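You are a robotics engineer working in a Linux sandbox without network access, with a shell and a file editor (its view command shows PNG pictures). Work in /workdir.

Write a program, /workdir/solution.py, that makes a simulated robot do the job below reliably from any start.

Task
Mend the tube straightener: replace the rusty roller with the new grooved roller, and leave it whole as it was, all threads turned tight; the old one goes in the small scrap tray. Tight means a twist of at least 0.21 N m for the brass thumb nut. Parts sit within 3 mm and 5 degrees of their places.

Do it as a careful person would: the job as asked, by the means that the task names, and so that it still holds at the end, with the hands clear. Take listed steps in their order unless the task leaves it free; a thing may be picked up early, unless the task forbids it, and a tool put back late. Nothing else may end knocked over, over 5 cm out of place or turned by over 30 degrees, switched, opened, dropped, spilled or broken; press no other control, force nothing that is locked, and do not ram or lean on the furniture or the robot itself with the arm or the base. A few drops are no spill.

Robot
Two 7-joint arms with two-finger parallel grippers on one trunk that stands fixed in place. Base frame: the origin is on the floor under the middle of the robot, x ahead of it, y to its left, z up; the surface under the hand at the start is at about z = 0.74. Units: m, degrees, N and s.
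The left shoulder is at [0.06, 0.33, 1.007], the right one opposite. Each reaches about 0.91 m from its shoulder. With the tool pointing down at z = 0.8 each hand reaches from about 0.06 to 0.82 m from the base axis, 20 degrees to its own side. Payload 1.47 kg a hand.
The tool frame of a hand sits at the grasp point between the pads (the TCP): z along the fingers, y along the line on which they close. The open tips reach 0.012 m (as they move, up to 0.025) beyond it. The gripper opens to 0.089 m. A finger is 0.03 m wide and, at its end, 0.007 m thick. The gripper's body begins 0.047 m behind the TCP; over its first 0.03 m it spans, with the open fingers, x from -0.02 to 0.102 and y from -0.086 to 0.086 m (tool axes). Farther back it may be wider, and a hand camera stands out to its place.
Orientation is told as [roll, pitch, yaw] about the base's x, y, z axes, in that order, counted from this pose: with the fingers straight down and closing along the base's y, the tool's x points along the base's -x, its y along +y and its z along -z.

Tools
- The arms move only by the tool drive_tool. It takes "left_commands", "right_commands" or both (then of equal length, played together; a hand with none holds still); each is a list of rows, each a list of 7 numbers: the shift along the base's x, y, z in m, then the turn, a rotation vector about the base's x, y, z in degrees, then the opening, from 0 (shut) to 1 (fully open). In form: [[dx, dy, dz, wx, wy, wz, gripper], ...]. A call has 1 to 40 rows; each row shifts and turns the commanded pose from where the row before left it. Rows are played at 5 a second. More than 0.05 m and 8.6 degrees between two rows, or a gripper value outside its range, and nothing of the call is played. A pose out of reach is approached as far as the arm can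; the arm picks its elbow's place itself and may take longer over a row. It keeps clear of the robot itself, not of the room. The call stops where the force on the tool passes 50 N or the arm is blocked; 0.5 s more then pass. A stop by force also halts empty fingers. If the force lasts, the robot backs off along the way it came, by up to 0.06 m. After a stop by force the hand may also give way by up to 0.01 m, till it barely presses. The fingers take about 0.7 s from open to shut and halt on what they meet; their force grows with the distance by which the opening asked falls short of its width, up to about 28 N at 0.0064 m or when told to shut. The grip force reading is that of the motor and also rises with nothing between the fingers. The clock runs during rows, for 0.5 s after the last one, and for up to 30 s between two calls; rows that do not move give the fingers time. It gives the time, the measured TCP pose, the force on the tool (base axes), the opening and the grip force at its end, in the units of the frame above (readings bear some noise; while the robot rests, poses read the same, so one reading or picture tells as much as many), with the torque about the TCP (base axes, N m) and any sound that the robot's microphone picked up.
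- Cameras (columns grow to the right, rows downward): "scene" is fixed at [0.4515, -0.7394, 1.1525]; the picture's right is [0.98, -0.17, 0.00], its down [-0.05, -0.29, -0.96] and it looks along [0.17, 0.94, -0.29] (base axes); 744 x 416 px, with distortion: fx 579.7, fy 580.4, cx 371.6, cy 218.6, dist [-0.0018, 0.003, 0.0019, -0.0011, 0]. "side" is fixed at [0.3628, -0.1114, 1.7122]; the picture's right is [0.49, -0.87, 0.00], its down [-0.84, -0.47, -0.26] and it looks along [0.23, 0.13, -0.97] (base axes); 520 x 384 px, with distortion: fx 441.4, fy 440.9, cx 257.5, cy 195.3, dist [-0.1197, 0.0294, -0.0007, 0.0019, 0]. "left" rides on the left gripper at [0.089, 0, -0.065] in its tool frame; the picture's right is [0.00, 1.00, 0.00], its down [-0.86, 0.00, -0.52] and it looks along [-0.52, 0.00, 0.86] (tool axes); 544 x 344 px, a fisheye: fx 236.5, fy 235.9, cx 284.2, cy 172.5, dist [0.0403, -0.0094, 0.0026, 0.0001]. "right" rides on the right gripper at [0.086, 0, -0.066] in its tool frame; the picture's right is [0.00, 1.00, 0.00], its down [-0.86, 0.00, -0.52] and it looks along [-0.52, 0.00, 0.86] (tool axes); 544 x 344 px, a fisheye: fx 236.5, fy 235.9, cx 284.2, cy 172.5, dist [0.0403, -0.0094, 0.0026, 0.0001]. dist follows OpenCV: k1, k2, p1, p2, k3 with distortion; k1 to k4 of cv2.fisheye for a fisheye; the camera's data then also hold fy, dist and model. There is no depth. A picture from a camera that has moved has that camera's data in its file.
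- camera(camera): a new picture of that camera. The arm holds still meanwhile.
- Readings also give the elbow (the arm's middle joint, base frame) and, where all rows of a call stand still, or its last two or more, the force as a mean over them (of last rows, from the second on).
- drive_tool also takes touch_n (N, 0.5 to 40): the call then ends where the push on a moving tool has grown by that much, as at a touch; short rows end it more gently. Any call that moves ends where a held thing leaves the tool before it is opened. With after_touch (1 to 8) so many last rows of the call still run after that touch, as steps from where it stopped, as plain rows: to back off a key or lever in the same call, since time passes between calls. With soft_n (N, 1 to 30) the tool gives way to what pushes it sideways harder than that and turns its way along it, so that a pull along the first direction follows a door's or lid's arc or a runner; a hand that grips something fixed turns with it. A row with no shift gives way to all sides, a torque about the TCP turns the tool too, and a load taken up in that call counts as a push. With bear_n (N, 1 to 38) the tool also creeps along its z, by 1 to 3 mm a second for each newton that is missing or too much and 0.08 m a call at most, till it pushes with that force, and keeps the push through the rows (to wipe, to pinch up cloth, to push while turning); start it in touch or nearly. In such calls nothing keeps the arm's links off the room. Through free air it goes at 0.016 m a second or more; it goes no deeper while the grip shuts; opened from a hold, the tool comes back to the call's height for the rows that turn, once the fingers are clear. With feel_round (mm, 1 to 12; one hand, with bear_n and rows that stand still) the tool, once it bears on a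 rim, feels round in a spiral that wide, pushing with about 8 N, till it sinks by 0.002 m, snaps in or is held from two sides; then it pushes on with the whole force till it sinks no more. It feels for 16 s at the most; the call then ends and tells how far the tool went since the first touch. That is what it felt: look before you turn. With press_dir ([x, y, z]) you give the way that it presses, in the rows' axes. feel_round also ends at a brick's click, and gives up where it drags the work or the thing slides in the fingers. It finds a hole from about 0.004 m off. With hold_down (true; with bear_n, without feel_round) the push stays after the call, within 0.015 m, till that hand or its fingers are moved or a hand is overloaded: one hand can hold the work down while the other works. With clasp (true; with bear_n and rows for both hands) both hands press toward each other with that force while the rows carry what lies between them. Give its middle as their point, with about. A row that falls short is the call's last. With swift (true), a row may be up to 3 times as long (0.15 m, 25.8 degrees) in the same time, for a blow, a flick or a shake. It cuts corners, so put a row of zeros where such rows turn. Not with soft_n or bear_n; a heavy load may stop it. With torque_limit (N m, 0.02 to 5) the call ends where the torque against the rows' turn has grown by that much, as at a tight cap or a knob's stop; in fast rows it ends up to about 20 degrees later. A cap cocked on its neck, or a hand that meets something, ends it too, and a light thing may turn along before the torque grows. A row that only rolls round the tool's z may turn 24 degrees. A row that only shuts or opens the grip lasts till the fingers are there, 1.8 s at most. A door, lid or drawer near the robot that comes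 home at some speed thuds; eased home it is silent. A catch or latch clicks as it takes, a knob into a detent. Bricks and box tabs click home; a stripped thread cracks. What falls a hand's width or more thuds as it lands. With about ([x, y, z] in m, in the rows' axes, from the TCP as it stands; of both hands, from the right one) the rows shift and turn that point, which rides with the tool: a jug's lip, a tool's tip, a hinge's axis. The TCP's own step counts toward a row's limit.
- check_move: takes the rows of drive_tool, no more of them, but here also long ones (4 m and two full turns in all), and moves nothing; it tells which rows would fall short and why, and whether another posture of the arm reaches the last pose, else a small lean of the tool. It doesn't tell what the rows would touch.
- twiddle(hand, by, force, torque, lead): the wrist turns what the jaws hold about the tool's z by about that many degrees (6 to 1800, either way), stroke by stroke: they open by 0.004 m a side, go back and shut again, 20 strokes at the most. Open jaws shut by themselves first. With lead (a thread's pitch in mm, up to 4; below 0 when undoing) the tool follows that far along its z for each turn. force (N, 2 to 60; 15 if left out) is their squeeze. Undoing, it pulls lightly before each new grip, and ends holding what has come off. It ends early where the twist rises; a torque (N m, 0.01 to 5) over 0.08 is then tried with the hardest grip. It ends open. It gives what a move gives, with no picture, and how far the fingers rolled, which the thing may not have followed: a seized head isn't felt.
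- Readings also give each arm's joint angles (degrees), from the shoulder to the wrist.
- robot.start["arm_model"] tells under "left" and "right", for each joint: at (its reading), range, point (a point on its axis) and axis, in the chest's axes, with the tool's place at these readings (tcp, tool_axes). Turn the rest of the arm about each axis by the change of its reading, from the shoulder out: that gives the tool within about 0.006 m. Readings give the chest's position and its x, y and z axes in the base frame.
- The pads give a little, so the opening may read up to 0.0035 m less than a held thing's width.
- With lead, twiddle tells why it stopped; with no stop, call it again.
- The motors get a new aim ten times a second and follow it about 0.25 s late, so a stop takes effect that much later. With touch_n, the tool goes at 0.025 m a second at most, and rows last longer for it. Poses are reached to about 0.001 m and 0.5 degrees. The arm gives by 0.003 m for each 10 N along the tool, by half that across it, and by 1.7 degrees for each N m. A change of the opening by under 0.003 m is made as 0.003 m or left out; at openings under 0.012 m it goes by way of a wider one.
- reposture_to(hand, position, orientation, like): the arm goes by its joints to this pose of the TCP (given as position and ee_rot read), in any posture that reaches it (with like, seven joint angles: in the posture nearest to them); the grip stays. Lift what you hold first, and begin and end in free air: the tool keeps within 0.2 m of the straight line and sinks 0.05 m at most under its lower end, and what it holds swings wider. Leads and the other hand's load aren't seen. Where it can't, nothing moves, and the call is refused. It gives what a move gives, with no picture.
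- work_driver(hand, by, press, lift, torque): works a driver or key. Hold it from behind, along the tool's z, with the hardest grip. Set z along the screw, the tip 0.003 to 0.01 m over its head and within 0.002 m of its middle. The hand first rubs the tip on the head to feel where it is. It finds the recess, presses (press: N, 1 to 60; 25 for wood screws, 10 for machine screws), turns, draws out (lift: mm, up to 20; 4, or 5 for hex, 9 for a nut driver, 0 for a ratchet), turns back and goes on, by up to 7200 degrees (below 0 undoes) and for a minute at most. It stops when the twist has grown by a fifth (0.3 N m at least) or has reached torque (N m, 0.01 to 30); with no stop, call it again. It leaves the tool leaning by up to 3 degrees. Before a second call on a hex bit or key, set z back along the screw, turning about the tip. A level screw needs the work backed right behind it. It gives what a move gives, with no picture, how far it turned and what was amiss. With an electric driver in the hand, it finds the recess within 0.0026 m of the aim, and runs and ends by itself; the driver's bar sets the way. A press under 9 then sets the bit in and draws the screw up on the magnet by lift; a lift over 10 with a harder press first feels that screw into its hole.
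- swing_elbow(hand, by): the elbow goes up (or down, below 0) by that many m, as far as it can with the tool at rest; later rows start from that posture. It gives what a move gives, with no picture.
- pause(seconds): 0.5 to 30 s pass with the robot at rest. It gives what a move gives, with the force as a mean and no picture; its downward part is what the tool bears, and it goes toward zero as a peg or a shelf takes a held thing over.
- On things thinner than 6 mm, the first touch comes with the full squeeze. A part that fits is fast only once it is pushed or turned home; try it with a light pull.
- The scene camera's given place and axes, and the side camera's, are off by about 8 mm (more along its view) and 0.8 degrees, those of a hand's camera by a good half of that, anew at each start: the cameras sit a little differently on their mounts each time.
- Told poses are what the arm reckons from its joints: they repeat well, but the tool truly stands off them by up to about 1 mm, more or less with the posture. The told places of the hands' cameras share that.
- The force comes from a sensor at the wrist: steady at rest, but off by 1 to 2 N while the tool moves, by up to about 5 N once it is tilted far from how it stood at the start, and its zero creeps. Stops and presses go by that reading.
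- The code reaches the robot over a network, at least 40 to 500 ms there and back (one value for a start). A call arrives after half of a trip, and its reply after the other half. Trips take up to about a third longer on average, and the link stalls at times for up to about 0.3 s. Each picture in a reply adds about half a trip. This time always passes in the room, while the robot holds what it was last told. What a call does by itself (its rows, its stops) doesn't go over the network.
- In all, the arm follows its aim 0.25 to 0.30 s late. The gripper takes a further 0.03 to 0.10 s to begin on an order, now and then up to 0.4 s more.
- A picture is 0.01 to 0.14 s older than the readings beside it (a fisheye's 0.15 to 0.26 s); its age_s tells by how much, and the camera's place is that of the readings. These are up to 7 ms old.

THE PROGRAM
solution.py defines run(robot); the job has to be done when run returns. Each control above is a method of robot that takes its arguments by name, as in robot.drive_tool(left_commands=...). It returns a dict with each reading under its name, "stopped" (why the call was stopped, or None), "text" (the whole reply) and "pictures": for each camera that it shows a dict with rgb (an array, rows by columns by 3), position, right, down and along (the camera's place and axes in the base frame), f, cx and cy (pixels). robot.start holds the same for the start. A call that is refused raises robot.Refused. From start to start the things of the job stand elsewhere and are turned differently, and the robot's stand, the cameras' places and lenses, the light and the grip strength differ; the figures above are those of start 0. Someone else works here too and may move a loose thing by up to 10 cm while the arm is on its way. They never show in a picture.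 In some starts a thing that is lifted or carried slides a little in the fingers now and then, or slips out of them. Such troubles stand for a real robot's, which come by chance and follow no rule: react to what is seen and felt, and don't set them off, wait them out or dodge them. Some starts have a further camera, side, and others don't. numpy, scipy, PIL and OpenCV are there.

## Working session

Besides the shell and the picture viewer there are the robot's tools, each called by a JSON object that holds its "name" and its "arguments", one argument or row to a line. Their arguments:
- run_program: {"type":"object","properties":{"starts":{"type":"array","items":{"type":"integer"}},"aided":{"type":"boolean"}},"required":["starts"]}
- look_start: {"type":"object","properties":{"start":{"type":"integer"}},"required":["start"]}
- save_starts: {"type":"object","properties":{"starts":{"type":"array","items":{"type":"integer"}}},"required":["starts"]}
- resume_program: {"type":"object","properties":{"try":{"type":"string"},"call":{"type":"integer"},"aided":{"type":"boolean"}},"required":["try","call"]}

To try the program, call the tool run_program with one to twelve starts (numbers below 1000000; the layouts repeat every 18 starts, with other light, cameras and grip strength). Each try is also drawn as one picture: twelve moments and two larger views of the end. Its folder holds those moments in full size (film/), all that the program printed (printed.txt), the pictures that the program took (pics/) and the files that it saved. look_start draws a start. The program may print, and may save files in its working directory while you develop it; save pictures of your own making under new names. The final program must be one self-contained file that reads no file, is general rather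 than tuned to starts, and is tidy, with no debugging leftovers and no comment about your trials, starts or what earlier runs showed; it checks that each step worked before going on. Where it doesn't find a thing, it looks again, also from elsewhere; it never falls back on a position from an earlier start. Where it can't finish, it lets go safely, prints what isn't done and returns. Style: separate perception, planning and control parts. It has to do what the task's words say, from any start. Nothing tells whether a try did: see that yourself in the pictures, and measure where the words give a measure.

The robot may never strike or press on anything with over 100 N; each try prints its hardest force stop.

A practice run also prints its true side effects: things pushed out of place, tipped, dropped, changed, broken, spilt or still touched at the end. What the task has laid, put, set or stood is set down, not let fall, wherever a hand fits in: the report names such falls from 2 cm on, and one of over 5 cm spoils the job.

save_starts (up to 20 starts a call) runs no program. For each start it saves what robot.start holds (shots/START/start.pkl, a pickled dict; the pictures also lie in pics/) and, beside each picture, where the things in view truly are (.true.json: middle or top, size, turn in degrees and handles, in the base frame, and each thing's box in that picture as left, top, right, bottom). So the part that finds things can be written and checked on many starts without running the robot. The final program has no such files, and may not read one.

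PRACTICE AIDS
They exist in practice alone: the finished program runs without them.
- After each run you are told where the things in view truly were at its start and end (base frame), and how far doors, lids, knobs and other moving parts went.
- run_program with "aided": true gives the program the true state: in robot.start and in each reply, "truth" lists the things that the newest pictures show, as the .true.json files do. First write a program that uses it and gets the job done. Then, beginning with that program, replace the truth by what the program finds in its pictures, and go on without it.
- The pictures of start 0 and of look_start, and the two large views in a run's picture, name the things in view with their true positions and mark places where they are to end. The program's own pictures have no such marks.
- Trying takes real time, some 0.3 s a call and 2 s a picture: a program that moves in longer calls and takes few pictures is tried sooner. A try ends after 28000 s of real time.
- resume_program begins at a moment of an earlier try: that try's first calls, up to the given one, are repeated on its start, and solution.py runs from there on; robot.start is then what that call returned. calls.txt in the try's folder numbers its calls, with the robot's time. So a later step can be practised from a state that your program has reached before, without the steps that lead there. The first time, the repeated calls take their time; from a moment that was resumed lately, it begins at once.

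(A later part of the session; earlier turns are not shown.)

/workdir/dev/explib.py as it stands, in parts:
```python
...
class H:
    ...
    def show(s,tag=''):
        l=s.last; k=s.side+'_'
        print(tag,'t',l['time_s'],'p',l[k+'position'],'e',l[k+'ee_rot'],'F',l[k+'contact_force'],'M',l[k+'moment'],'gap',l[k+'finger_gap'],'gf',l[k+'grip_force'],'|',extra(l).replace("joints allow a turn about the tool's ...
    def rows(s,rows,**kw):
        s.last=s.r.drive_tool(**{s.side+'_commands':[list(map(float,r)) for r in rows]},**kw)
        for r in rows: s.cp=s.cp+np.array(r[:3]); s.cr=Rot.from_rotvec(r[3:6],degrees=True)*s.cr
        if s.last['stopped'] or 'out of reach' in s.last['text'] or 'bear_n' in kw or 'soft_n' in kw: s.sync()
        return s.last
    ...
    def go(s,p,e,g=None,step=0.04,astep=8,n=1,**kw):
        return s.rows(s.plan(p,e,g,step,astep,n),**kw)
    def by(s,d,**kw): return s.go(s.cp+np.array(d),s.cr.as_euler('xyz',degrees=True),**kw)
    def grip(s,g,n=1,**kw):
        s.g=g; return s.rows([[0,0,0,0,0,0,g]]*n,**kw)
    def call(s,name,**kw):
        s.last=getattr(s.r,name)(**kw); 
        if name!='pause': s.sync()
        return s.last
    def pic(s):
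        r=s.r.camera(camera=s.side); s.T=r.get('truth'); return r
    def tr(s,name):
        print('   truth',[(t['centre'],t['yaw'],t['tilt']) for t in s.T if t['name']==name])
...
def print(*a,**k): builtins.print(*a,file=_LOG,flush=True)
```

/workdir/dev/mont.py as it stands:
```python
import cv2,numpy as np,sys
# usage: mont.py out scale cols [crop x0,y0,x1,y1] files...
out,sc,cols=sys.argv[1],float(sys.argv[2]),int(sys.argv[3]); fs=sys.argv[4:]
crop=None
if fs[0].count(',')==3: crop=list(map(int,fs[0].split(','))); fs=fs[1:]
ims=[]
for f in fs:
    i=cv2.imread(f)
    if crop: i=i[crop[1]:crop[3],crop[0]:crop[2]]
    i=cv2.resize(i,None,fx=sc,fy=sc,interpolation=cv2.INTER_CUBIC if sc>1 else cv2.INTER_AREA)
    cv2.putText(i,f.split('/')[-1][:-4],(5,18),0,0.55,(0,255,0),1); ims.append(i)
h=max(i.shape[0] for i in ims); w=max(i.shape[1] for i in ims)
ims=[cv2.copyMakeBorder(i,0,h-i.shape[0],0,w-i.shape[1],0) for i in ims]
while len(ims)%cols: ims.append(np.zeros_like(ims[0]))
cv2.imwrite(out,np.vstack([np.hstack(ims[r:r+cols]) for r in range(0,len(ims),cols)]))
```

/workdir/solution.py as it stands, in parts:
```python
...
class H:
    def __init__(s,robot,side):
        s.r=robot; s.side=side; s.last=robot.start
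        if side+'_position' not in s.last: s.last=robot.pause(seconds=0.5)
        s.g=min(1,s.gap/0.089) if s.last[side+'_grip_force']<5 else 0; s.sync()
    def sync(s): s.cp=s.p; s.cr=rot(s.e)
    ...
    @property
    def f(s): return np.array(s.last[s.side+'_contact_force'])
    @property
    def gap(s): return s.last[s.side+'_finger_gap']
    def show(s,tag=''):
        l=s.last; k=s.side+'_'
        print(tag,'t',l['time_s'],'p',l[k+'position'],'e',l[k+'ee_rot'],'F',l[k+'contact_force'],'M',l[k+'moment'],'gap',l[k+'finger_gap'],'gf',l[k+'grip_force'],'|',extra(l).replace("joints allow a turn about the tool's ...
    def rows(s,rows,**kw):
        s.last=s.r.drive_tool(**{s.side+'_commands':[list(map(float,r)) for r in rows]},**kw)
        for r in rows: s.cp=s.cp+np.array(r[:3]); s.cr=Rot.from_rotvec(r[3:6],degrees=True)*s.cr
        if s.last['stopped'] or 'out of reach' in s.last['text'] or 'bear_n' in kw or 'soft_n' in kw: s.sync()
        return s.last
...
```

{"name": "resume_program", "arguments": {
  "try": "004_start0",
  "call": 27,
  "aided": true
}}

```text
start 0: the program ran to its end; ended at 666 s after 70 calls; force stops 0; side effects: none; picture: runs/007_start0/film.png
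truly, at the start (base frame, m): grooved roller middle [0.564, -0.002, 0.783], turned -90.0 degrees; grooved roller middle [0.699, -0.118, 0.752], turned -36.0 degrees; grooved roller middle [0.564, -0.146, 0.783], turned -90.0 degrees; grooved roller middle [0.613, -0.038, 0.783], turned -90.0 degrees; grooved roller middle [0.613, -0.11, 0.783], turned -90.0 degrees; long tie bar middle [0.564, -0.074, 0.801], turned -90.0 degrees; short tie bar middle [0.613, -0.074, 0.801], turned -90.0 degrees; brass thumb nut middle [0.564, -0.002, 0.813], turned -90.0 degrees; brass thumb nut middle [0.564, -0.146, 0.813], turned -90.0 degrees; brass thumb nut middle [0.613, -0.038, 0.813], turned -90.0 degrees; brass thumb nut middle [0.613, -0.11, 0.813], turned -90.0 degrees; rusty roller middle [0.564, -0.074, 0.783], turned -90.0 degrees; strt scrap top [0.578, 0.206, 0.744], turned -112.0 degrees; small scrap tray middle [0.578, 0.206, 0.758], turned -112.0 degrees
truly, at the end (base frame, m): grooved roller middle [0.564, -0.002, 0.783], turned -90.0 degrees; grooved roller middle [0.699, -0.118, 0.752], turned -36.0 degrees; grooved roller middle [0.564, -0.146, 0.783], turned -90.0 degrees; grooved roller middle [0.613, -0.038, 0.783], turned -90.0 degrees; grooved roller middle [0.613, -0.11, 0.783], turned -90.0 degrees; long tie bar middle [0.46, -0.02, 0.745], turned -90.0 degrees; short tie bar middle [0.613, -0.074, 0.801], turned -90.0 degrees; brass thumb nut middle [0.459, -0.141, 0.748], turned 54.0 degrees; brass thumb nut middle [0.46, -0.199, 0.748], turned 17.0 degrees; brass thumb nut middle [0.613, -0.038, 0.813], turned -90.0 degrees; brass thumb nut middle [0.613, -0.11, 0.813], turned -90.0 degrees; rusty roller middle [0.46, -0.3, 0.752], turned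 -90.0 degrees; strt scrap top [0.578, 0.206, 0.744], turned -112.0 degrees; small scrap tray middle [0.578, 0.206, 0.758], turned -112.0 degrees; leaflet middle [0.908, -0.003, 0.873], turned -77.0 degrees
```

```bash
cd /workdir; cat runs/007_start0/log.txt | cut -c1-260; ls runs/007_start0/pics/*right.png
```

```text
over t 333.9 p [0.4607, -0.1998, 0.7761] e [-0.2, 0.1, -90.2] F [0.1, 0.1, -0.3] M [-0.01, 0.01, -0.01] gap 0.0296 gf 27.6 | right : [250.0, -150.0]
touch t 337.2 p [0.4608, -0.1995, 0.7668] e [-0.2, 0.2, -90.2] F [0.0, 0.1, 0.3] M [-0.03, 0.02, -0.01] gap 0.0296 gf 28.5 | right : [290.0, -150.0] | stopped in row 13 (right hand): the force on the tool changed by as much as was asked; the commanded pose now
 t 345.0 p [0.5634, -0.0025, 0.8338] e [0.1, 0.0, -89.7] F [-0.1, 0.0, 0.1] M [0.0, -0.01, -0.01] gap 0.0445 gf 0.1 | right : [260.0, -150.0]
tw t 413.9 p [0.5638, -0.0019, 0.8368] e [0.1, -0.5, 40.3] F [0.2, 0.6, -0.3] M [-0.09, 0.05, 0.0] gap 0.0447 gf 0.0 | fingers rolled: -850.0 | strokes: 6
   truth [([0.564, -0.002, 0.816], 40.0, 0), ([0.46, -0.199, 0.748], 17.0, 0), ([0.613, -0.038, 0.813], -90.0, 0), ([0.613, -0.11, 0.813], -90.0, 0)]
tw t 477.7 p [0.5642, -0.0016, 0.839] e [0.0, 0.0, 40.4] F [0.2, 0.5, -0.2] M [-0.06, 0.04, -0.01] gap 0.0447 gf 0.0 | fingers rolled: -720.0 | strokes: 5
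   truth [([0.564, -0.002, 0.819], 40.0, 0), ([0.46, -0.199, 0.748], 17.0, 0), ([0.613, -0.038, 0.813], -90.0, 0), ([0.613, -0.11, 0.813], -90.0, 0)]
tw t 541.1 p [0.5646, -0.0011, 0.8409] e [-0.6, -0.1, 40.4] F [0.3, 0.3, 0.0] M [-0.04, 0.05, -0.01] gap 0.0447 gf 0.2 | fingers rolled: -720.0 | strokes: 5
   truth [([0.564, -0.002, 0.821], 40.0, 0), ([0.46, -0.199, 0.748], 17.0, 0), ([0.613, -0.038, 0.813], -90.0, 0), ([0.613, -0.11, 0.813], -90.0, 0)]
tw t 599.0 p [0.5642, -0.0005, 0.8414] e [0.4, -0.3, -105.0] F [0.1, 0.3, 0.1] M [-0.05, 0.02, -0.01] gap 0.0447 gf 0.2 | fingers rolled: -186.0 | strokes: 6 | stopped: it turns too hard, or the strokes slip, at about 0.43 N m
   truth [([0.564, -0.002, 0.821], 39.0, 0), ([0.46, -0.199, 0.748], 17.0, 0), ([0.613, -0.038, 0.813], -90.0, 0), ([0.613, -0.11, 0.813], -90.0, 0)]
 t 601.4 p [0.564, -0.0007, 0.8717] e [0.3, -0.3, -105.0] F [0.0, 0.0, -0.6] M [0.0, 0.01, -0.01] gap 0.0296 gf 27.7 | right : [240.0, -160.0]
over t 604.8 p [0.46, -0.1398, 0.7761] e [-0.2, -0.2, -89.9] F [0.2, 0.6, -0.3] M [-0.08, 0.03, -0.01] gap 0.0296 gf 27.8 | right : [280.0, -150.0]
touch t 607.4 p [0.4602, -0.1399, 0.7696] e [-0.2, -0.2, -89.9] F [0.3, 0.2, 0.3] M [-0.06, 0.08, -0.01] gap 0.0296 gf 28.4 | right : [280.0, -150.0] | stopped in row 10 (right hand): the force on the tool changed by as much as was asked; the commanded pose no
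 t 613.6 p [0.5638, -0.0741, 0.8216] e [0.2, 0.2, -89.9] F [0.3, 0.5, 0.2] M [-0.07, 0.05, -0.01] gap 0.0356 gf 0.1 | right : [270.0, -150.0]
bar t 615.0 p [0.5638, -0.0742, 0.822] e [0.3, 0.2, -89.9] F [0.0, 0.4, 0.5] M [-0.16, 0.04, -0.01] gap 0.0239 gf 28.2 | right : [270.0, -150.0]
lift t 616.6 p [0.5636, -0.0741, 0.8261] e [0.2, 0.1, -89.9] F [0.5, 0.6, -3.1] M [-0.11, 0.08, -0.01] gap 0.0239 gf 28.1 | right : [270.0, -150.0]
lift t 617.9 p [0.5635, -0.0746, 0.8315] e [0.3, 0.2, -89.9] F [0.8, 0.3, -3.2] M [-0.04, 0.1, -0.02] gap 0.0239 gf 28.3 | right : [270.0, -150.0]
lift t 619.4 p [0.5635, -0.0737, 0.8371] e [0.2, 0.2, -89.9] F [0.3, 0.0, -3.2] M [-0.01, 0.07, -0.01] gap 0.0239 gf 28.0 | right : [270.0, -150.0]
lift t 620.7 p [0.5636, -0.0741, 0.8426] e [0.2, 0.2, -89.9] F [0.7, 0.3, -3.1] M [-0.05, 0.06, -0.04] gap 0.0239 gf 28.2 | right : [270.0, -150.0]
   truth [([0.563, -0.074, 0.821], -90.0, 0)]
   truth [([0.564, -0.074, 0.849], -90.0, 0)]
over t 625.5 p [0.4604, -0.0203, 0.7746] e [0.3, 0.2, -89.9] F [0.8, 0.3, -3.0] M [-0.03, 0.11, 0.0] gap 0.0239 gf 27.2 | right : [270.0, -160.0]
touch t 628.8 p [0.4602, -0.0204, 0.7665] e [0.2, 0.3, -89.9] F [0.2, 0.3, -2.4] M [0.0, 0.06, 0.0] gap 0.0239 gf 27.8 | right : [270.0, -160.0] | stopped in row 13 (right hand): the force on the tool changed by as much as was asked; the commanded pose now lie
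 t 639.0 p [0.5633, -0.0732, 0.7978] e [-0.3, 0.0, 0.1] F [0.5, 0.4, 0.0] M [-0.07, 0.07, 0.0] gap 0.0588 gf 0.0 | right : [360.0, -60.0]
roller t 641.0 p [0.5633, -0.0736, 0.7979] e [-0.1, -0.1, 0.1] F [0.2, 0.3, 0.1] M [-0.12, 0.07, 0.0] gap 0.046 gf 27.8 | right : [360.0, -60.0]
lift t 642.8 p [0.5633, -0.074, 0.8072] e [-0.1, -0.1, 0.1] F [0.6, 0.8, -2.6] M [-0.06, 0.09, 0.0] gap 0.046 gf 27.8 | right : [360.0, -60.0]
lift t 644.3 p [0.5635, -0.0739, 0.8171] e [0.0, -0.1, 0.1] F [0.4, 0.6, -2.5] M [-0.05, 0.07, -0.02] gap 0.046 gf 27.7 | right : [360.0, -60.0]
lift t 645.8 p [0.5639, -0.0736, 0.828] e [0.0, -0.1, 0.1] F [0.4, 0.3, -2.4] M [-0.05, 0.06, -0.01] gap 0.046 gf 27.9 | right : [360.0, -60.0]
lift t 647.3 p [0.5638, -0.0738, 0.8378] e [0.0, -0.1, 0.1] F [0.2, 0.4, -2.6] M [-0.06, 0.04, -0.01] gap 0.046 gf 28.0 | right : [360.0, -60.0]
over t 653.2 p [0.4592, -0.3002, 0.7749] e [-0.1, -0.1, 0.1] F [0.5, 0.3, -2.2] M [-0.04, 0.08, -0.01] gap 0.046 gf 27.9 | right : [360.0, 0.0]
touch t 656.1 p [0.4593, -0.3, 0.7667] e [-0.1, 0.0, 0.1] F [0.3, 0.4, -2.3] M [-0.06, 0.05, -0.01] gap 0.046 gf 27.5 | right : [360.0, 0.0] | stopped in row 11 (right hand): the force on the tool changed by as much as was asked; the commanded pose now lies on
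runs/007_start0/pics/045_right.png
runs/007_start0/pics/049_right.png
runs/007_start0/pics/052_right.png
runs/007_start0/pics/055_right.png
runs/007_start0/pics/058_right.png
runs/007_start0/pics/061_right.png
runs/007_start0/pics/067_right.png
runs/007_start0/pics/070_right.png
runs/007_start0/pics/072_right.png
runs/007_start0/pics/074_right.png
runs/007_start0/pics/079_right.png
runs/007_start0/pics/081_right.png
runs/007_start0/pics/086_right.png
runs/007_start0/pics/090_right.png
runs/007_start0/pics/092_right.png
runs/007_start0/pics/094_right.png
runs/007_start0/pics/096_right.png
runs/007_start0/pics/101_right.png
runs/007_start0/pics/103_right.png
runs/007_start0/pics/108_right.png
runs/007_start0/pics/111_right.png
runs/007_start0/pics/113_right.png
runs/007_start0/pics/116_right.png
```

```bash
cd /workdir; P=runs/007_start0/pics; python3 dev/mont.py view/a.png 1.5 4 130,0,430,300 $P/0{45,70,72,74,79,81,86,90}_right.png $P/{094,096,101,113}_right.png
```

```text
(no output)
```

View /workdir/view/a.png

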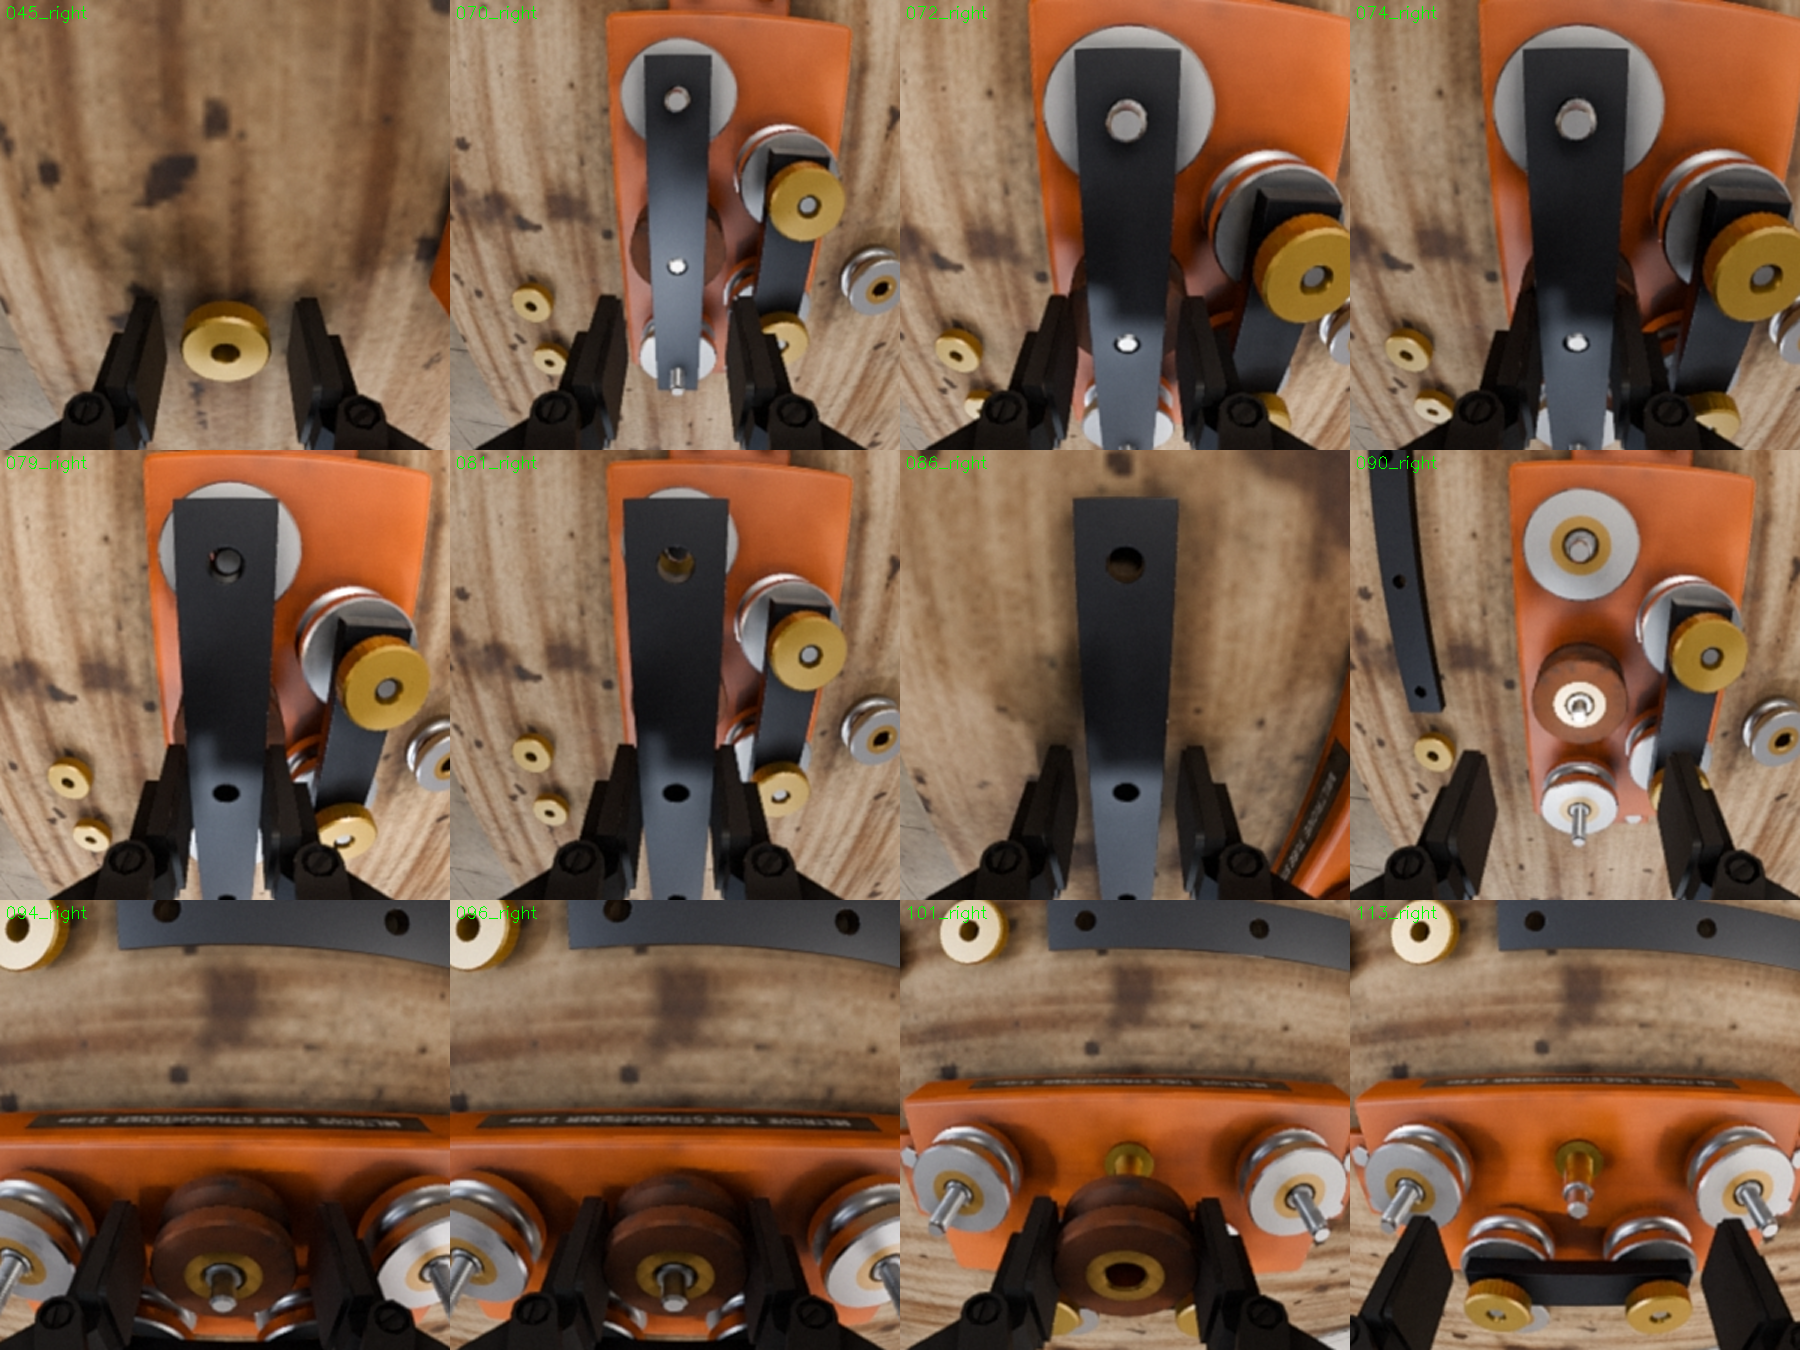

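```bash
cd /workdir
cat > dev/e1.py <<'E'
def exact(h,p,e,tol=0.0003):
    p=np.array(p)
    for i in range(10):
        h.go(p,e,step=0.02)
        if np.linalg.norm((h.p-p)[:2])<tol: break
        h.go(p+[0,0,0.003],e)
def pick(h,x,y,z,e,g,zc=0.88):
    h.go([x,y,zc],e,g=g); exact(h,[x,y,z],e); h.grip(0); h.show('grip'); h.go([x,y,zc],e)
def trial(h,x,y,z0,z1,e,offs,name):
    for o in offs:
        exact(h,[x+o[0]*1e-3,y+o[1]*1e-3,z0],e); h.pic()
        t=min((t['centre'] for t in h.T if t['name']==name),key=lambda c:np.linalg.norm(np.array(c)-h.p))
        h.by([0,0,z1-z0],step=0.002,touch_n=6); print(o,t,'end',h.p,'F',h.f,'stop',bool(h.last['stopped']))
        h.by([0,0,z0-h.cp[2]],step=0.005)
def run(robot):
    h=H(robot,'right')
    h.go([0.564,-0.074,0.9],[0,0,0])
    pick(h,0.699,-0.118,0.767,[0,0,0],0.8); h.go([0.564,-0.074,0.88],[0,0,0])
    trial(h,0.5638,-0.074,0.838,0.794,[0,0,0],[(0,0),(1,0),(0,1.5),(2,0),(0,-2.5),(-3,0),(0,0)],'grooved roller')
    h.by([0,0,-0.044],step=0.002,touch_n=6); h.show('seat'); h.grip(0.66); h.by([0,0,0.08])
    pick(h,0.4604,-0.0203,0.7665,[0,0,-90],0.45); h.go([0.564,-0.074,0.88],[0,0,-90])
    trial(h,0.5638,-0.074,0.850,0.818,[0,0,-90],[(0,0),(1,0),(0,1),(1.5,0),(0,-1.5),(-2,0),(0,2),(0,0)],'long tie bar')
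    h.by([0,0,-0.032],step=0.002,touch_n=6); h.show('seat'); h.grip(0.4); h.by([0,0,0.06])
    pick(h,0.460,-0.1992,0.768,[0,0,-90],0.5); h.go([0.564,-0.146,0.88],[0,0,-90])
    trial(h,0.5638,-0.146,0.852,0.834,[0,0,-90],[(0,0),(1,0),(0,1),(1.5,0),(0,-1.5),(-2,0),(0,2),(0,0)],'brass thumb nut')
    h.by([0,0,-0.018],step=0.002,touch_n=6); h.show('seat'); h.pic()
E
cat dev/explib.py dev/e1.py > solution.py;  tail -2 runs/007_start0/calls.txt
```

```text
96 666.1 s drive_tool
97 666.3 s camera
```

{"name": "resume_program", "arguments": {
  "try": "007_start0",
  "call": 96,
  "aided": true
}}

```text
start 0: the program ran to its end; ended at 1152 s after 454 calls; force stops 0; side effects: strt nut1 is still touched; picture: runs/008_start0/film.png
truly, at the start (base frame, m): grooved roller middle [0.564, -0.002, 0.783], turned -90.0 degrees; grooved roller middle [0.699, -0.118, 0.752], turned -36.0 degrees; grooved roller middle [0.564, -0.146, 0.783], turned -90.0 degrees; grooved roller middle [0.613, -0.038, 0.783], turned -90.0 degrees; grooved roller middle [0.613, -0.11, 0.783], turned -90.0 degrees; long tie bar middle [0.564, -0.074, 0.801], turned -90.0 degrees; short tie bar middle [0.613, -0.074, 0.801], turned -90.0 degrees; brass thumb nut middle [0.564, -0.002, 0.813], turned -90.0 degrees; brass thumb nut middle [0.564, -0.146, 0.813], turned -90.0 degrees; brass thumb nut middle [0.613, -0.038, 0.813], turned -90.0 degrees; brass thumb nut middle [0.613, -0.11, 0.813], turned -90.0 degrees; rusty roller middle [0.564, -0.074, 0.783], turned -90.0 degrees; strt scrap top [0.578, 0.206, 0.744], turned -112.0 degrees; small scrap tray middle [0.578, 0.206, 0.758], turned -112.0 degrees
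truly, at the end (base frame, m): grooved roller middle [0.564, -0.002, 0.783], turned -90.0 degrees; grooved roller middle [0.563, -0.074, 0.783], turned -34.0 degrees; grooved roller middle [0.564, -0.146, 0.783], turned -90.0 degrees; grooved roller middle [0.613, -0.038, 0.783], turned -90.0 degrees; grooved roller middle [0.613, -0.11, 0.783], turned -90.0 degrees; long tie bar middle [0.563, -0.074, 0.801], turned -90.0 degrees; short tie bar middle [0.613, -0.074, 0.801], turned -90.0 degrees; brass thumb nut middle [0.459, -0.141, 0.748], turned 54.0 degrees; brass thumb nut middle [0.564, -0.146, 0.821], turned 15.0 degrees; brass thumb nut middle [0.613, -0.038, 0.813], turned -90.0 degrees; brass thumb nut middle [0.613, -0.11, 0.813], turned -90.0 degrees; rusty roller middle [0.46, -0.3, 0.752], turned -90.0 degrees; strt scrap top [0.578, 0.206, 0.744], turned -112.0 degrees; small scrap tray middle [0.578, 0.206, 0.758], turned -112.0 degrees; leaflet middle [0.908, -0.003, 0.873], turned -77.0 degrees
```

```bash
cd /workdir; cat runs/008_start0/log.txt | cut -c1-200
```

```text
grip t 673.4 p [0.6987, -0.1177, 0.7664] e [0.1, 0.0, 0.0] F [0.7, 0.4, 0.1] M [-0.06, 0.08, 0.01] gap 0.0452 gf 28.1 | right : [360.0, -30.0]
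(0, 0) [0.565, -0.074, 0.823] end [ 0.5637 -0.0734  0.821 ] F [ 0.3  0.3 -2.4] stop True
(1, 0) [0.566, -0.074, 0.824] end [ 0.565  -0.0743  0.8218] F [ 0.1  0.  -2.7] stop True
(0, 1.5) [0.565, -0.073, 0.823] end [ 0.5639 -0.0729  0.8207] F [ 0.3  0.3 -2.4] stop True
(2, 0) [0.567, -0.074, 0.824] end [ 0.5654 -0.0733  0.8216] F [ 0.   0.3 -2.5] stop True
(0, -2.5) [0.565, -0.077, 0.824] end [ 0.5636 -0.0759  0.8219] F [-0.1  1.2 -2. ] stop True
(-3, 0) [0.563, -0.075, 0.826] end [ 0.5623 -0.0741  0.819 ] F [ 3.7  2.3 -3.2] stop True
(0, 0) [0.564, -0.075, 0.827] end [ 0.5629 -0.0736  0.7985] F [ 1.   2.8 -1.4] stop False
seat t 794.8 p [0.5629, -0.0737, 0.7974] e [-0.6, 0.7, 0.0] F [0.9, 2.1, -1.9] M [-0.02, 0.04, 0.0] gap 0.0452 gf 27.7 | right : [360.0, -60.0] | stopped in row 23 (right hand): the force on the tool 
grip t 805.3 p [0.4604, -0.0202, 0.7662] e [0.2, -0.2, -90.1] F [-0.5, 0.4, 0.2] M [-0.07, 0.06, -0.02] gap 0.0239 gf 28.0 | right : [270.0, -160.0]
(0, 0) [0.564, -0.074, 0.832] end [ 0.5641 -0.0748  0.822 ] F [ 0.7 -0.1 -1.2] stop False
(1, 0) [0.565, -0.075, 0.831] end [ 0.5647 -0.0748  0.8441] F [ 0.4  0.3 -3.1] stop True
(0, 1) [0.564, -0.073, 0.829] end [ 0.5642 -0.0738  0.8219] F [ 0.5 -1.4 -3.1] stop True
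(1.5, 0) [0.565, -0.073, 0.829] end [ 0.5647 -0.0737  0.8218] F [ 0.5 -0.6 -3.1] stop True
(0, -1.5) [0.564, -0.074, 0.832] end [ 0.5645 -0.0748  0.8218] F [-0.1  0.3 -0.8] stop False
(-2, 0) [0.562, -0.073, 0.831] end [ 0.5636 -0.0744  0.8437] F [ 3.2  0.  -4.1] stop True
(0, 2) [0.562, -0.071, 0.833] end [ 0.5629 -0.0708  0.8447] F [ 0.4  0.4 -1.9] stop True
(0, 0) [0.563, -0.073, 0.829] end [ 0.5639 -0.0742  0.822 ] F [ 0.7  0.4 -2.4] stop True
seat t 979.0 p [0.5639, -0.0744, 0.822] e [-0.1, -0.2, -90.0] F [0.4, 0.2, -2.8] M [-0.07, 0.07, 0.01] gap 0.0239 gf 27.8 | right : [270.0, -150.0] | stopped in row 17 (right hand): the force on the t
grip t 1003.2 p [0.4591, -0.1994, 0.7707] e [-0.1, -0.2, -90.0] F [0.2, 0.2, -0.2] M [-0.05, 0.1, -0.01] gap 0.0296 gf 27.7 | right : [290.0, -110.0]
(0, 0) [0.563, -0.146, 0.828] end [ 0.5644 -0.1459  0.8442] F [0.4 0.3 0.2] stop True
(1, 0) [0.563, -0.146, 0.831] end [ 0.5644 -0.1462  0.8443] F [ 0.5  0.2 -0.2] stop True
(0, 1) [0.562, -0.145, 0.831] end [ 0.5643 -0.1456  0.8447] F [ 3.2  0.4 -0.8] stop True
(1.5, 0) [0.563, -0.146, 0.83] end [ 0.5644 -0.1455  0.845 ] F [ 0.5  0.5 -0.1] stop True
(0, -1.5) [0.563, -0.148, 0.83] end [ 0.5642 -0.1463  0.8451] F [ 1.5  2.5 -0.1] stop True
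(-2, 0) [0.561, -0.147, 0.831] end [ 0.5615 -0.1477  0.8507] F [-0.1  0.3  0. ] stop True
(0, 2) [0.563, -0.143, 0.83] end [ 0.5636 -0.1433  0.8507] F [ 0.4  0.4 -0.1] stop True
(0, 0) [0.563, -0.145, 0.827] end [ 0.5643 -0.1461  0.845 ] F [ 0.9  0.1 -0.4] stop True
seat t 1151.5 p [0.5642, -0.1462, 0.8456] e [0.0, 0.3, -90.0] F [1.1, 0.2, 0.0] M [-0.07, 0.08, -0.01] gap 0.0296 gf 27.9 | right : [280.0, -110.0] | stopped in row 7 (right hand): the force on the to
```

```bash
cd /workdir; cat > dev/e1.py <<'E'
def run(robot):
    h=H(robot,'right')
    for i in range(6):
        r=h.call('twiddle',hand='right',by=1800,force=15,lead=1.25,torque=0.3); h.show('tw'); h.pic(); h.tr('brass thumb nut')
        if 'stopped:' in r['text']: break
    print({k:v for k,v in r.items() if not k.startswith(('left','right','text','truth','chest'))})
    h.grip(0); h.show()
    for i in range(3):
        h.rows([[0,0,0,0,0,-1,0]]*10,torque_limit=0.3); h.show('tq')
        h.call('pause',seconds=1); h.show('pause')
        h.grip(0.45); h.show('open'); h.grip(0); h.show('shut')
E
cat dev/explib.py dev/e1.py > solution.py;  tail -2 runs/008_start0/calls.txt
```

```text
549 1151.5 s drive_tool
550 1151.7 s camera
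```

{"name": "resume_program", "arguments": {
  "try": "008_start0",
  "call": 549,
  "aided": true
}}

```text
start 0: the program ran to its end; ended at 1315 s after 19 calls; force stops 0; side effects: strt nut1 is still touched; picture: runs/009_start0/film.png
truly, at the start (base frame, m): grooved roller middle [0.564, -0.002, 0.783], turned -90.0 degrees; grooved roller middle [0.699, -0.118, 0.752], turned -36.0 degrees; grooved roller middle [0.564, -0.146, 0.783], turned -90.0 degrees; grooved roller middle [0.613, -0.038, 0.783], turned -90.0 degrees; grooved roller middle [0.613, -0.11, 0.783], turned -90.0 degrees; long tie bar middle [0.564, -0.074, 0.801], turned -90.0 degrees; short tie bar middle [0.613, -0.074, 0.801], turned -90.0 degrees; brass thumb nut middle [0.564, -0.002, 0.813], turned -90.0 degrees; brass thumb nut middle [0.564, -0.146, 0.813], turned -90.0 degrees; brass thumb nut middle [0.613, -0.038, 0.813], turned -90.0 degrees; brass thumb nut middle [0.613, -0.11, 0.813], turned -90.0 degrees; rusty roller middle [0.564, -0.074, 0.783], turned -90.0 degrees; strt scrap top [0.578, 0.206, 0.744], turned -112.0 degrees; small scrap tray middle [0.578, 0.206, 0.758], turned -112.0 degrees
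truly, at the end (base frame, m): grooved roller middle [0.564, -0.002, 0.783], turned -90.0 degrees; grooved roller middle [0.563, -0.074, 0.783], turned -34.0 degrees; grooved roller middle [0.564, -0.146, 0.783], turned -90.0 degrees; grooved roller middle [0.613, -0.038, 0.783], turned -90.0 degrees; grooved roller middle [0.613, -0.11, 0.783], turned -90.0 degrees; long tie bar middle [0.563, -0.074, 0.801], turned -90.0 degrees; short tie bar middle [0.613, -0.074, 0.801], turned -90.0 degrees; brass thumb nut middle [0.459, -0.141, 0.748], turned 54.0 degrees; brass thumb nut middle [0.564, -0.146, 0.813], turned 10.0 degrees; brass thumb nut middle [0.613, -0.038, 0.813], turned -90.0 degrees; brass thumb nut middle [0.613, -0.11, 0.813], turned -90.0 degrees; rusty roller middle [0.46, -0.3, 0.752], turned -90.0 degrees; strt scrap top [0.578, 0.206, 0.744], turned -112.0 degrees; small scrap tray middle [0.578, 0.206, 0.758], turned -112.0 degrees; leaflet middle [0.908, -0.003, 0.873], turned -77.0 degrees
```

```bash
cd /workdir; cat runs/009_start0/log.txt | cut -c1-330
```

```text
tw t 1214.6 p [0.5634, -0.1454, 0.8414] e [-0.9, -0.1, 9.4] F [0.4, 0.5, -0.6] M [-0.09, 0.1, 0.01] gap 0.0447 gf 0.1 | fingers rolled: 1160.0 | strokes: 7
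   truth [([0.459, -0.141, 0.748], 54.0, 0), ([0.564, -0.146, 0.817], -67.0, 0), ([0.613, -0.038, 0.813], -90.0, 0), ([0.613, -0.11, 0.813], -90.0, 0)]
tw t 1274.2 p [0.5641, -0.1462, 0.8387] e [0.4, -0.4, 9.2] F [0.6, 0.3, -0.7] M [-0.06, 0.11, 0.01] gap 0.0447 gf 0.0 | fingers rolled: 900.0 | strokes: 6
   truth [([0.459, -0.141, 0.748], 54.0, 0), ([0.564, -0.146, 0.813], 113.0, 0), ([0.613, -0.038, 0.813], -90.0, 0), ([0.613, -0.11, 0.813], -90.0, 0)]
tw t 1297.9 p [0.564, -0.1453, 0.8384] e [0.1, 0.2, 130.4] F [0.5, 0.1, -0.6] M [-0.03, 0.1, 0.01] gap 0.0447 gf 0.1 | fingers rolled: 93.0 | strokes: 3 | stopped: the twist at the wrist rose to the torque asked for
   truth [([0.459, -0.141, 0.748], 54.0, 0), ([0.564, -0.146, 0.813], 10.0, 0), ([0.613, -0.038, 0.813], -90.0, 0), ([0.613, -0.11, 0.813], -90.0, 0)]
{'stopped': 'the twist at the wrist rose to the torque asked for', 'time_s': 1297.9, 'fingers rolled': 93.0, 'strokes': 3, 'pictures': {}}
 t 1299.5 p [0.5641, -0.1452, 0.8385] e [0.1, 0.2, 130.4] F [0.6, 0.1, -0.6] M [0.13, -0.12, 0.04] gap 0.0296 gf 27.7 | right : [140.0, -280.0]
tq t 1300.6 p [0.564, -0.1452, 0.8385] e [0.1, 0.2, 130.1] F [0.6, 0.1, -0.2] M [0.11, -0.07, 0.05] gap 0.0296 gf 27.6 | right : [140.0, -280.0] | stopped in row 2 (right hand): the torque grew by the amount asked; the commanded pose is now the measured one
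pause t 1302.3 p [0.564, -0.1452, 0.8384] e [0.1, 0.2, 130.2] F [2.2, 0.7, -0.5] M [-0.06, 0.08, 0.09] gap 0.0296 gf 28.0 | 
open t 1303.4 p [0.564, -0.1452, 0.8384] e [0.1, 0.2, 130.2] F [0.7, 0.1, -0.5] M [-0.03, 0.12, 0.01] gap 0.0395 gf 0.0 | right : [140.0, -280.0]
shut t 1304.5 p [0.564, -0.1452, 0.8385] e [0.1, 0.2, 130.2] F [0.4, 0.0, -0.7] M [0.11, -0.12, 0.03] gap 0.0296 gf 27.8 | right : [140.0, -280.0]
tq t 1305.6 p [0.5639, -0.1451, 0.8384] e [0.1, 0.2, 129.8] F [0.2, 0.1, -0.5] M [0.12, -0.07, -0.03] gap 0.0296 gf 28.1 | right : [140.0, -280.0] | stopped in row 2 (right hand): the torque grew by the amount asked; the commanded pose is now the measured one
pause t 1307.3 p [0.5639, -0.1451, 0.8384] e [0.1, 0.2, 130.0] F [0.8, 0.1, -0.7] M [0.12, -0.1, 0.07] gap 0.0296 gf 27.7 | 
open t 1308.6 p [0.564, -0.1451, 0.8384] e [0.1, 0.2, 130.0] F [0.6, 0.2, -0.9] M [-0.04, 0.11, 0.0] gap 0.0395 gf 0.0 | right : [140.0, -280.0]
shut t 1309.9 p [0.5639, -0.1451, 0.8384] e [0.1, 0.2, 130.0] F [1.8, 0.5, -0.5] M [-0.13, 0.26, 0.03] gap 0.0296 gf 27.7 | right : [140.0, -280.0]
tq t 1311.2 p [0.5638, -0.145, 0.8384] e [0.1, 0.2, 129.2] F [0.1, 0.3, -0.4] M [0.0, 0.08, -0.15] gap 0.0296 gf 28.3 | right : [140.0, -280.0] | stopped in row 3 (right hand): the torque grew by the amount asked; the commanded pose is now the measured one
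pause t 1312.9 p [0.5639, -0.145, 0.8384] e [0.1, 0.2, 129.7] F [1.3, 0.6, -0.7] M [-0.18, 0.29, 0.02] gap 0.0296 gf 27.8 | 
open t 1314.0 p [0.5639, -0.145, 0.8384] e [0.1, 0.2, 129.7] F [0.6, 0.2, -0.6] M [-0.04, 0.11, 0.0] gap 0.0395 gf 0.0 | right : [140.0, -280.0]
shut t 1315.1 p [0.5639, -0.145, 0.8384] e [0.1, 0.2, 129.7] F [-0.3, -0.1, 0.5] M [-0.11, 0.27, -0.04] gap 0.0296 gf 28.2 | right : [140.0, -280.0]
```

```bash
cd /workdir
cat > dev/control0.py <<'E'
import math, pickle, builtins
import numpy as np
from scipy.spatial.transform import Rotation
_LOG=open('log.txt','w')
def log(*a): builtins.print(*a,file=_LOG,flush=True)
FULL_GAP=0.089
def attitude(yaw,tilt=0.0): return Rotation.from_euler('yz',[tilt,yaw],degrees=True)
def tip_reach(gap): return float(np.interp(gap,[0,0.03,0.046,0.058,0.075,0.089],[0.025,0.025,0.0235,0.0215,0.0175,0.0124]))
SHOTS=[]
class Hand:
    def __init__(self,robot,side):
        self.robot,self.side=robot,side
        self.sign=1 if side=='left' else -1
        self.reply=robot.start
        self.opening=1.0
        self._resync(0.0002)
    def _read(self,k): return self.reply[f'{self.side}_{k}']
    @property
    def position(self): return np.array(self._read('position'))
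    @property
    def rotation(self): return Rotation.from_euler('xyz',self._read('ee_rot'),degrees=True)
    @property
    def force(self): return np.array(self._read('contact_force'))
    @property
    def gap(self): return self._read('finger_gap')
    def _resync(self,doubt=0.001):
        self.aim,self.aim_rot,self.doubt=self.position,self.rotation,doubt**2
        m=self.rotation.as_matrix()
        yaw=math.degrees(math.atan2(-m[0,1],m[1,1]))
        guess=self.sign*(self._read('joint angles')[6]+145)
        self.yaw=yaw+360*round((guess-yaw)/360)
        self.tilt=math.degrees(math.asin(-m[2,0]))
    def show(self,tag):
        l=self.reply;k=self.side+'_'
        ex=' | '.join(x for x in l['text'].split('\n') if not x.startswith(('time_s','left_','right_','chest')))
        log(tag,self.side,'t',l['time_s'],'p',l[k+'position'],'e',l[k+'ee_rot'],'F',l[k+'contact_force'],'M',l[k+'moment'],'gap',l[k+'finger_gap'],'gf',l[k+'grip_force'],'q7',l[k+'joint angles'][6],'|',ex.replace("joints allow a turn about the tool's z of",'')[:230])
    def rows_to(self,pos,yaw,tilt,step,turn):
        d=np.asarray(pos)-self.aim
        n=max(1,math.ceil(np.linalg.norm(d)/step),math.ceil((math.hypot(yaw-self.yaw,tilt-self.tilt)+1)/turn))
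        rows=[];prev=self.aim_rot
        for s in np.arange(1,n+1)/n:
            r=attitude(self.yaw+s*(yaw-self.yaw),self.tilt+s*(tilt-self.tilt))
            rows.append([*(d/n),*(r*prev.inv()).as_rotvec(degrees=True),self.opening]);prev=r
        return rows
    def play(self,rows,**kw):
        for i in range(0,len(rows),40):
            part=[[float(v) for v in r] for r in rows[i:i+40]]
            self.reply=self.robot.drive_tool(**{self.side+'_commands':part},**kw)
            if self.reply['stopped'] or 'out of reach' in self.reply['text'] or 'bear_n' in kw:
                if 'out of reach' in self.reply['text']: self.show('SHORT')
                self._resync(); return False
            for r in part:
                self.aim=self.aim+r[:3]; self.aim_rot=Rotation.from_rotvec(r[3:6],degrees=True)*self.aim_rot
        return True
    def move(self,pos=None,yaw=None,tilt=None,gap=None,step=0.04,free=True,**kw):
        pos=self.aim if pos is None else np.asarray(pos,float)
        yaw=self.yaw if yaw is None else yaw
        tilt=0.0 if tilt is None else tilt
        if gap is not None: self.opening=min(1,gap/FULL_GAP)
        far=np.linalg.norm(pos-self.aim)>0.002
        if not self.play(self.rows_to(pos,yaw,tilt,step,7.5),**kw): return False
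        self.yaw,self.tilt=yaw,tilt
        if free and far:
            self.doubt+=0.00012**2; k=self.doubt/(self.doubt+0.00035**2)
            self.aim=self.aim+k*(self.position-self.aim); self.doubt*=1-k
            self.aim_rot=Rotation.from_rotvec(0.3*(self.rotation*self.aim_rot.inv()).as_rotvec())*self.aim_rot
        return True
    def shift(self,d,**kw): return self.move(self.aim+np.asarray(d),tilt=self.tilt,**kw)
    def grip(self,gap):
        self.opening=min(1,gap/FULL_GAP); self.play([[0,0,0,0,0,0,self.opening]])
    def roll(self,by,rate=22.5,**kw):
        n=math.ceil(abs(by)/rate)
        if self.play([[0,0,0,0,0,by/n,self.opening]]*n,**kw): self.yaw+=by
    def shot(self,tag,state=None):
        self.reply=self.robot.pause(seconds=0.5)
        r=self.robot.camera(camera=self.side)
        SHOTS.append(dict(tag=tag,side=self.side,pic=r['pictures'][self.side],pos=self.position,rot=self._read('ee_rot'),gap=self.gap,truth=r.get('truth'),state=dict(STATE)))
        return r.get('truth')
STATE={}
E
cat > dev/e2.py <<'E'
def run(robot):
    try: job(robot)
    finally: pickle.dump(SHOTS,open('shots.pkl','wb'))
def job(robot):
    T=robot.start['truth']
    get=lambda T,n:[np.array(t['centre']) for t in T if t['name']==n]
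    near=lambda T,n,p:min(get(T,n),key=lambda c:np.linalg.norm(c[:2]-np.array(p)[:2]))
    C=get(T,'rusty roller')[0][:2]
    new=[c for c in get(T,'grooved roller') if c[2]<0.76][0]
    tray=np.array([t['top'] for t in T if t['name']=='strt scrap'][0])
    H={s:Hand(robot,s) for s in ('left','right')}
    dist=lambda h,p:np.hypot(p[0]-0.06,p[1]-0.33*h.sign)
    cur=[None]
    def use(*pts):
        h=min(H.values(),key=lambda h:max(dist(h,p) for p in pts))
        if cur[0] is not h:
            o=[x for x in H.values() if x is not h][0]
            o.move([*o.aim[:2],max(o.aim[2],0.95)]); o.move([0.33,0.40*o.sign,1.03],yaw=0,gap=0.089)
            cur[0]=h
        return h
    STATE.update(nuts=[1,1],bar=1,roller='rusty')
    for h in H.values():
        use([0.3,h.sign]) 
        h.move([C[0]+0.02,C[1]+0.03*h.sign,0.97],yaw=0); h.shot('survey')
        for tau,dx,dy,z in ((10,0.03,0,0.87),(90,0.02,-0.03,0.88),(170,0.0,0,0.87)):
            h.move([C[0]+dx,C[1]+dy*h.sign,z],yaw=tau*h.sign); h.show('cal'); h.shot('calib')
    def pick(h,p,z,yaw,gap,tag):
        h.move([*p[:2],0.87],yaw=yaw,gap=gap); h.shot(tag+' over')
        h.move([*p[:2],z+0.03]); h.shot(tag+' near')
        h.move([*p[:2],z],step=0.01); h.grip(0); h.show(tag+' grip'); h.shot(tag+' grip')
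        h.move([*p[:2],0.87],step=0.01); h.show(tag+' up'); h.shot(tag+' up')
    def put(h,p,z,yaw,gap,tag):
        h.move([*p[:2],0.87],yaw=yaw); h.move([*p[:2],z+0.008],step=0.02); h.show(tag+' low'); h.shot(tag+' low')
        h.move([*p[:2],z-0.008],step=0.002,touch_n=3); h.show(tag+' touch'); h.grip(gap); h.move([*p[:2],0.87])
    def insert(h,p,z0,z1,yaw,gap,tag,name):
        h.move([*p[:2],0.87],yaw=yaw); h.move([*p[:2],z0+0.015],step=0.01); Tn=h.shot(tag+' hover')
        h.move([*p[:2],z0],step=0.01); Tn=h.shot(tag+' close'); off=near(Tn,name,p)-h.position; log('inhand',off)
        h.move([*p[:2],z1],step=0.002,touch_n=5,free=False); h.show(tag+' down')
        for k in range(3):
            if h.position[2]<z1+0.009: break
            h.play([[0,0,0,0,0,0,0]]*10,bear_n=8,feel_round=3); h.show(tag+' feel')
            h.move([*h.aim[:2],z1],step=0.002,touch_n=5,free=False); h.show(tag+' down')
        h.shot(tag+' in'); h.grip(gap)
    studs=[C+[0,-0.072],C+[0,0.072]]
    px=C[0]-0.105 if abs(new[0]-(C[0]-0.105))>0.06 or abs(new[1]-C[1])>0.2 else None
    parks=[np.array([C[0]-0.10,C[1]+d]) for d in (-0.16,0.16,0.0)]
    for i,s in enumerate(studs):
        h=use(s,parks[i]); y0=-200 if h.sign<0 else 20
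        h.move([*s,0.87],yaw=y0,gap=0.044); h.shot('nut over'); h.move([*s,0.8335],step=0.01); 
        for k in range(18):
            h.grip(0)
            if k==0:
                h.shot('nut first')
                for j in range(4): h.roll(1.0); h.show('break')
                h.roll(176)
            else: h.roll(180)
            if k>=10:
                h.shift([0,0,0.0025],step=0.001,free=False); h.show('pull %d'%k)
                if h.force[2]>-3: break
                h.shift([0,0,-0.0025],free=False)
            elif k%3==0: h.show('stroke')
            h.grip(0.042); h.roll(-180); h.move([*s,0.8335+0.000625*(k+1)],yaw=y0)
        STATE['nuts']=[0,1] if i==0 else [0,0]
        h.shot('nut off'); h.move([*s,0.87],step=0.005); h.show('nut up'); h.shot('nut up')
        put(h,parks[i],0.7675,90*h.sign,0.046,'nut')
    h=use(C,parks[2]); pick(h,C,0.8225,90*h.sign,0.036,'bar'); STATE['bar']=0
    put(h,parks[2],0.7665,90*h.sign,0.04,'bar')
    h=use(C,tray); pick(h,C,0.797,0,0.058,'rusty'); STATE['roller']=None
    h.move([*tray[:2],0.87]); Tn=h.shot('tray over'); tray=near(Tn,'small scrap tray',tray)
    put(h,tray,0.770,0,0.058,'rusty'); h.shot('tray after')
    h=use(C,new); h.move([*new[:2],0.87],yaw=0); new=near(h.shot('new look'),'grooved roller',new)
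    pick(h,new,0.766,0,0.075,'new')
    insert(h,C,0.836,0.792,0,0.058,'new','grooved roller'); STATE['roller']='new'; h.move([*C,0.87],step=0.02); h.shot('new after')
    h=use(C,parks[2]); h.move([*parks[2],0.87],yaw=90*h.sign); p=near(h.shot('bar look'),'long tie bar',parks[2]); pick(h,p,0.7665,90*h.sign,0.05,'bar2')
    insert(h,C,0.849,0.817,90*h.sign,0.036,'bar','long tie bar'); STATE['bar']=1; h.move([*C,0.87],step=0.02); h.shot('bar after')
    for i,s in enumerate(studs):
        h=use(s,parks[i]); h.move([*parks[i],0.87],yaw=90*h.sign); p=near(h.shot('nut look'),'brass thumb nut',parks[i]); pick(h,p,0.7675,90*h.sign,0.055,'nut2')
        insert(h,s,0.851,0.836,90*h.sign,0.044,'nut','brass thumb nut')
        for k in range(5):
            h.reply=robot.twiddle(hand=h.side,by=1800,force=15,lead=1.25,torque=0.3); h._resync(); h.show('tw')
            if h.reply['stopped']: break
        STATE['nuts']=[1,0] if i==0 else [1,1]
        h.opening=0.5; h.move([*s,0.87],step=0.02); h.shot('nut after')
    for d in (-0.036,0.036):
        s=C+[0.049,d]; h=use(s); h.move([*s,0.87],yaw=90*h.sign,gap=0.042); h.move([*s,0.8335],step=0.01); h.grip(0)
        for j in range(6): h.roll(-1.0); h.show('other')
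        h.grip(0.042); h.move([*s,0.87])
E
cat dev/control0.py dev/e2.py > solution.py
```

```text
(no output)
```

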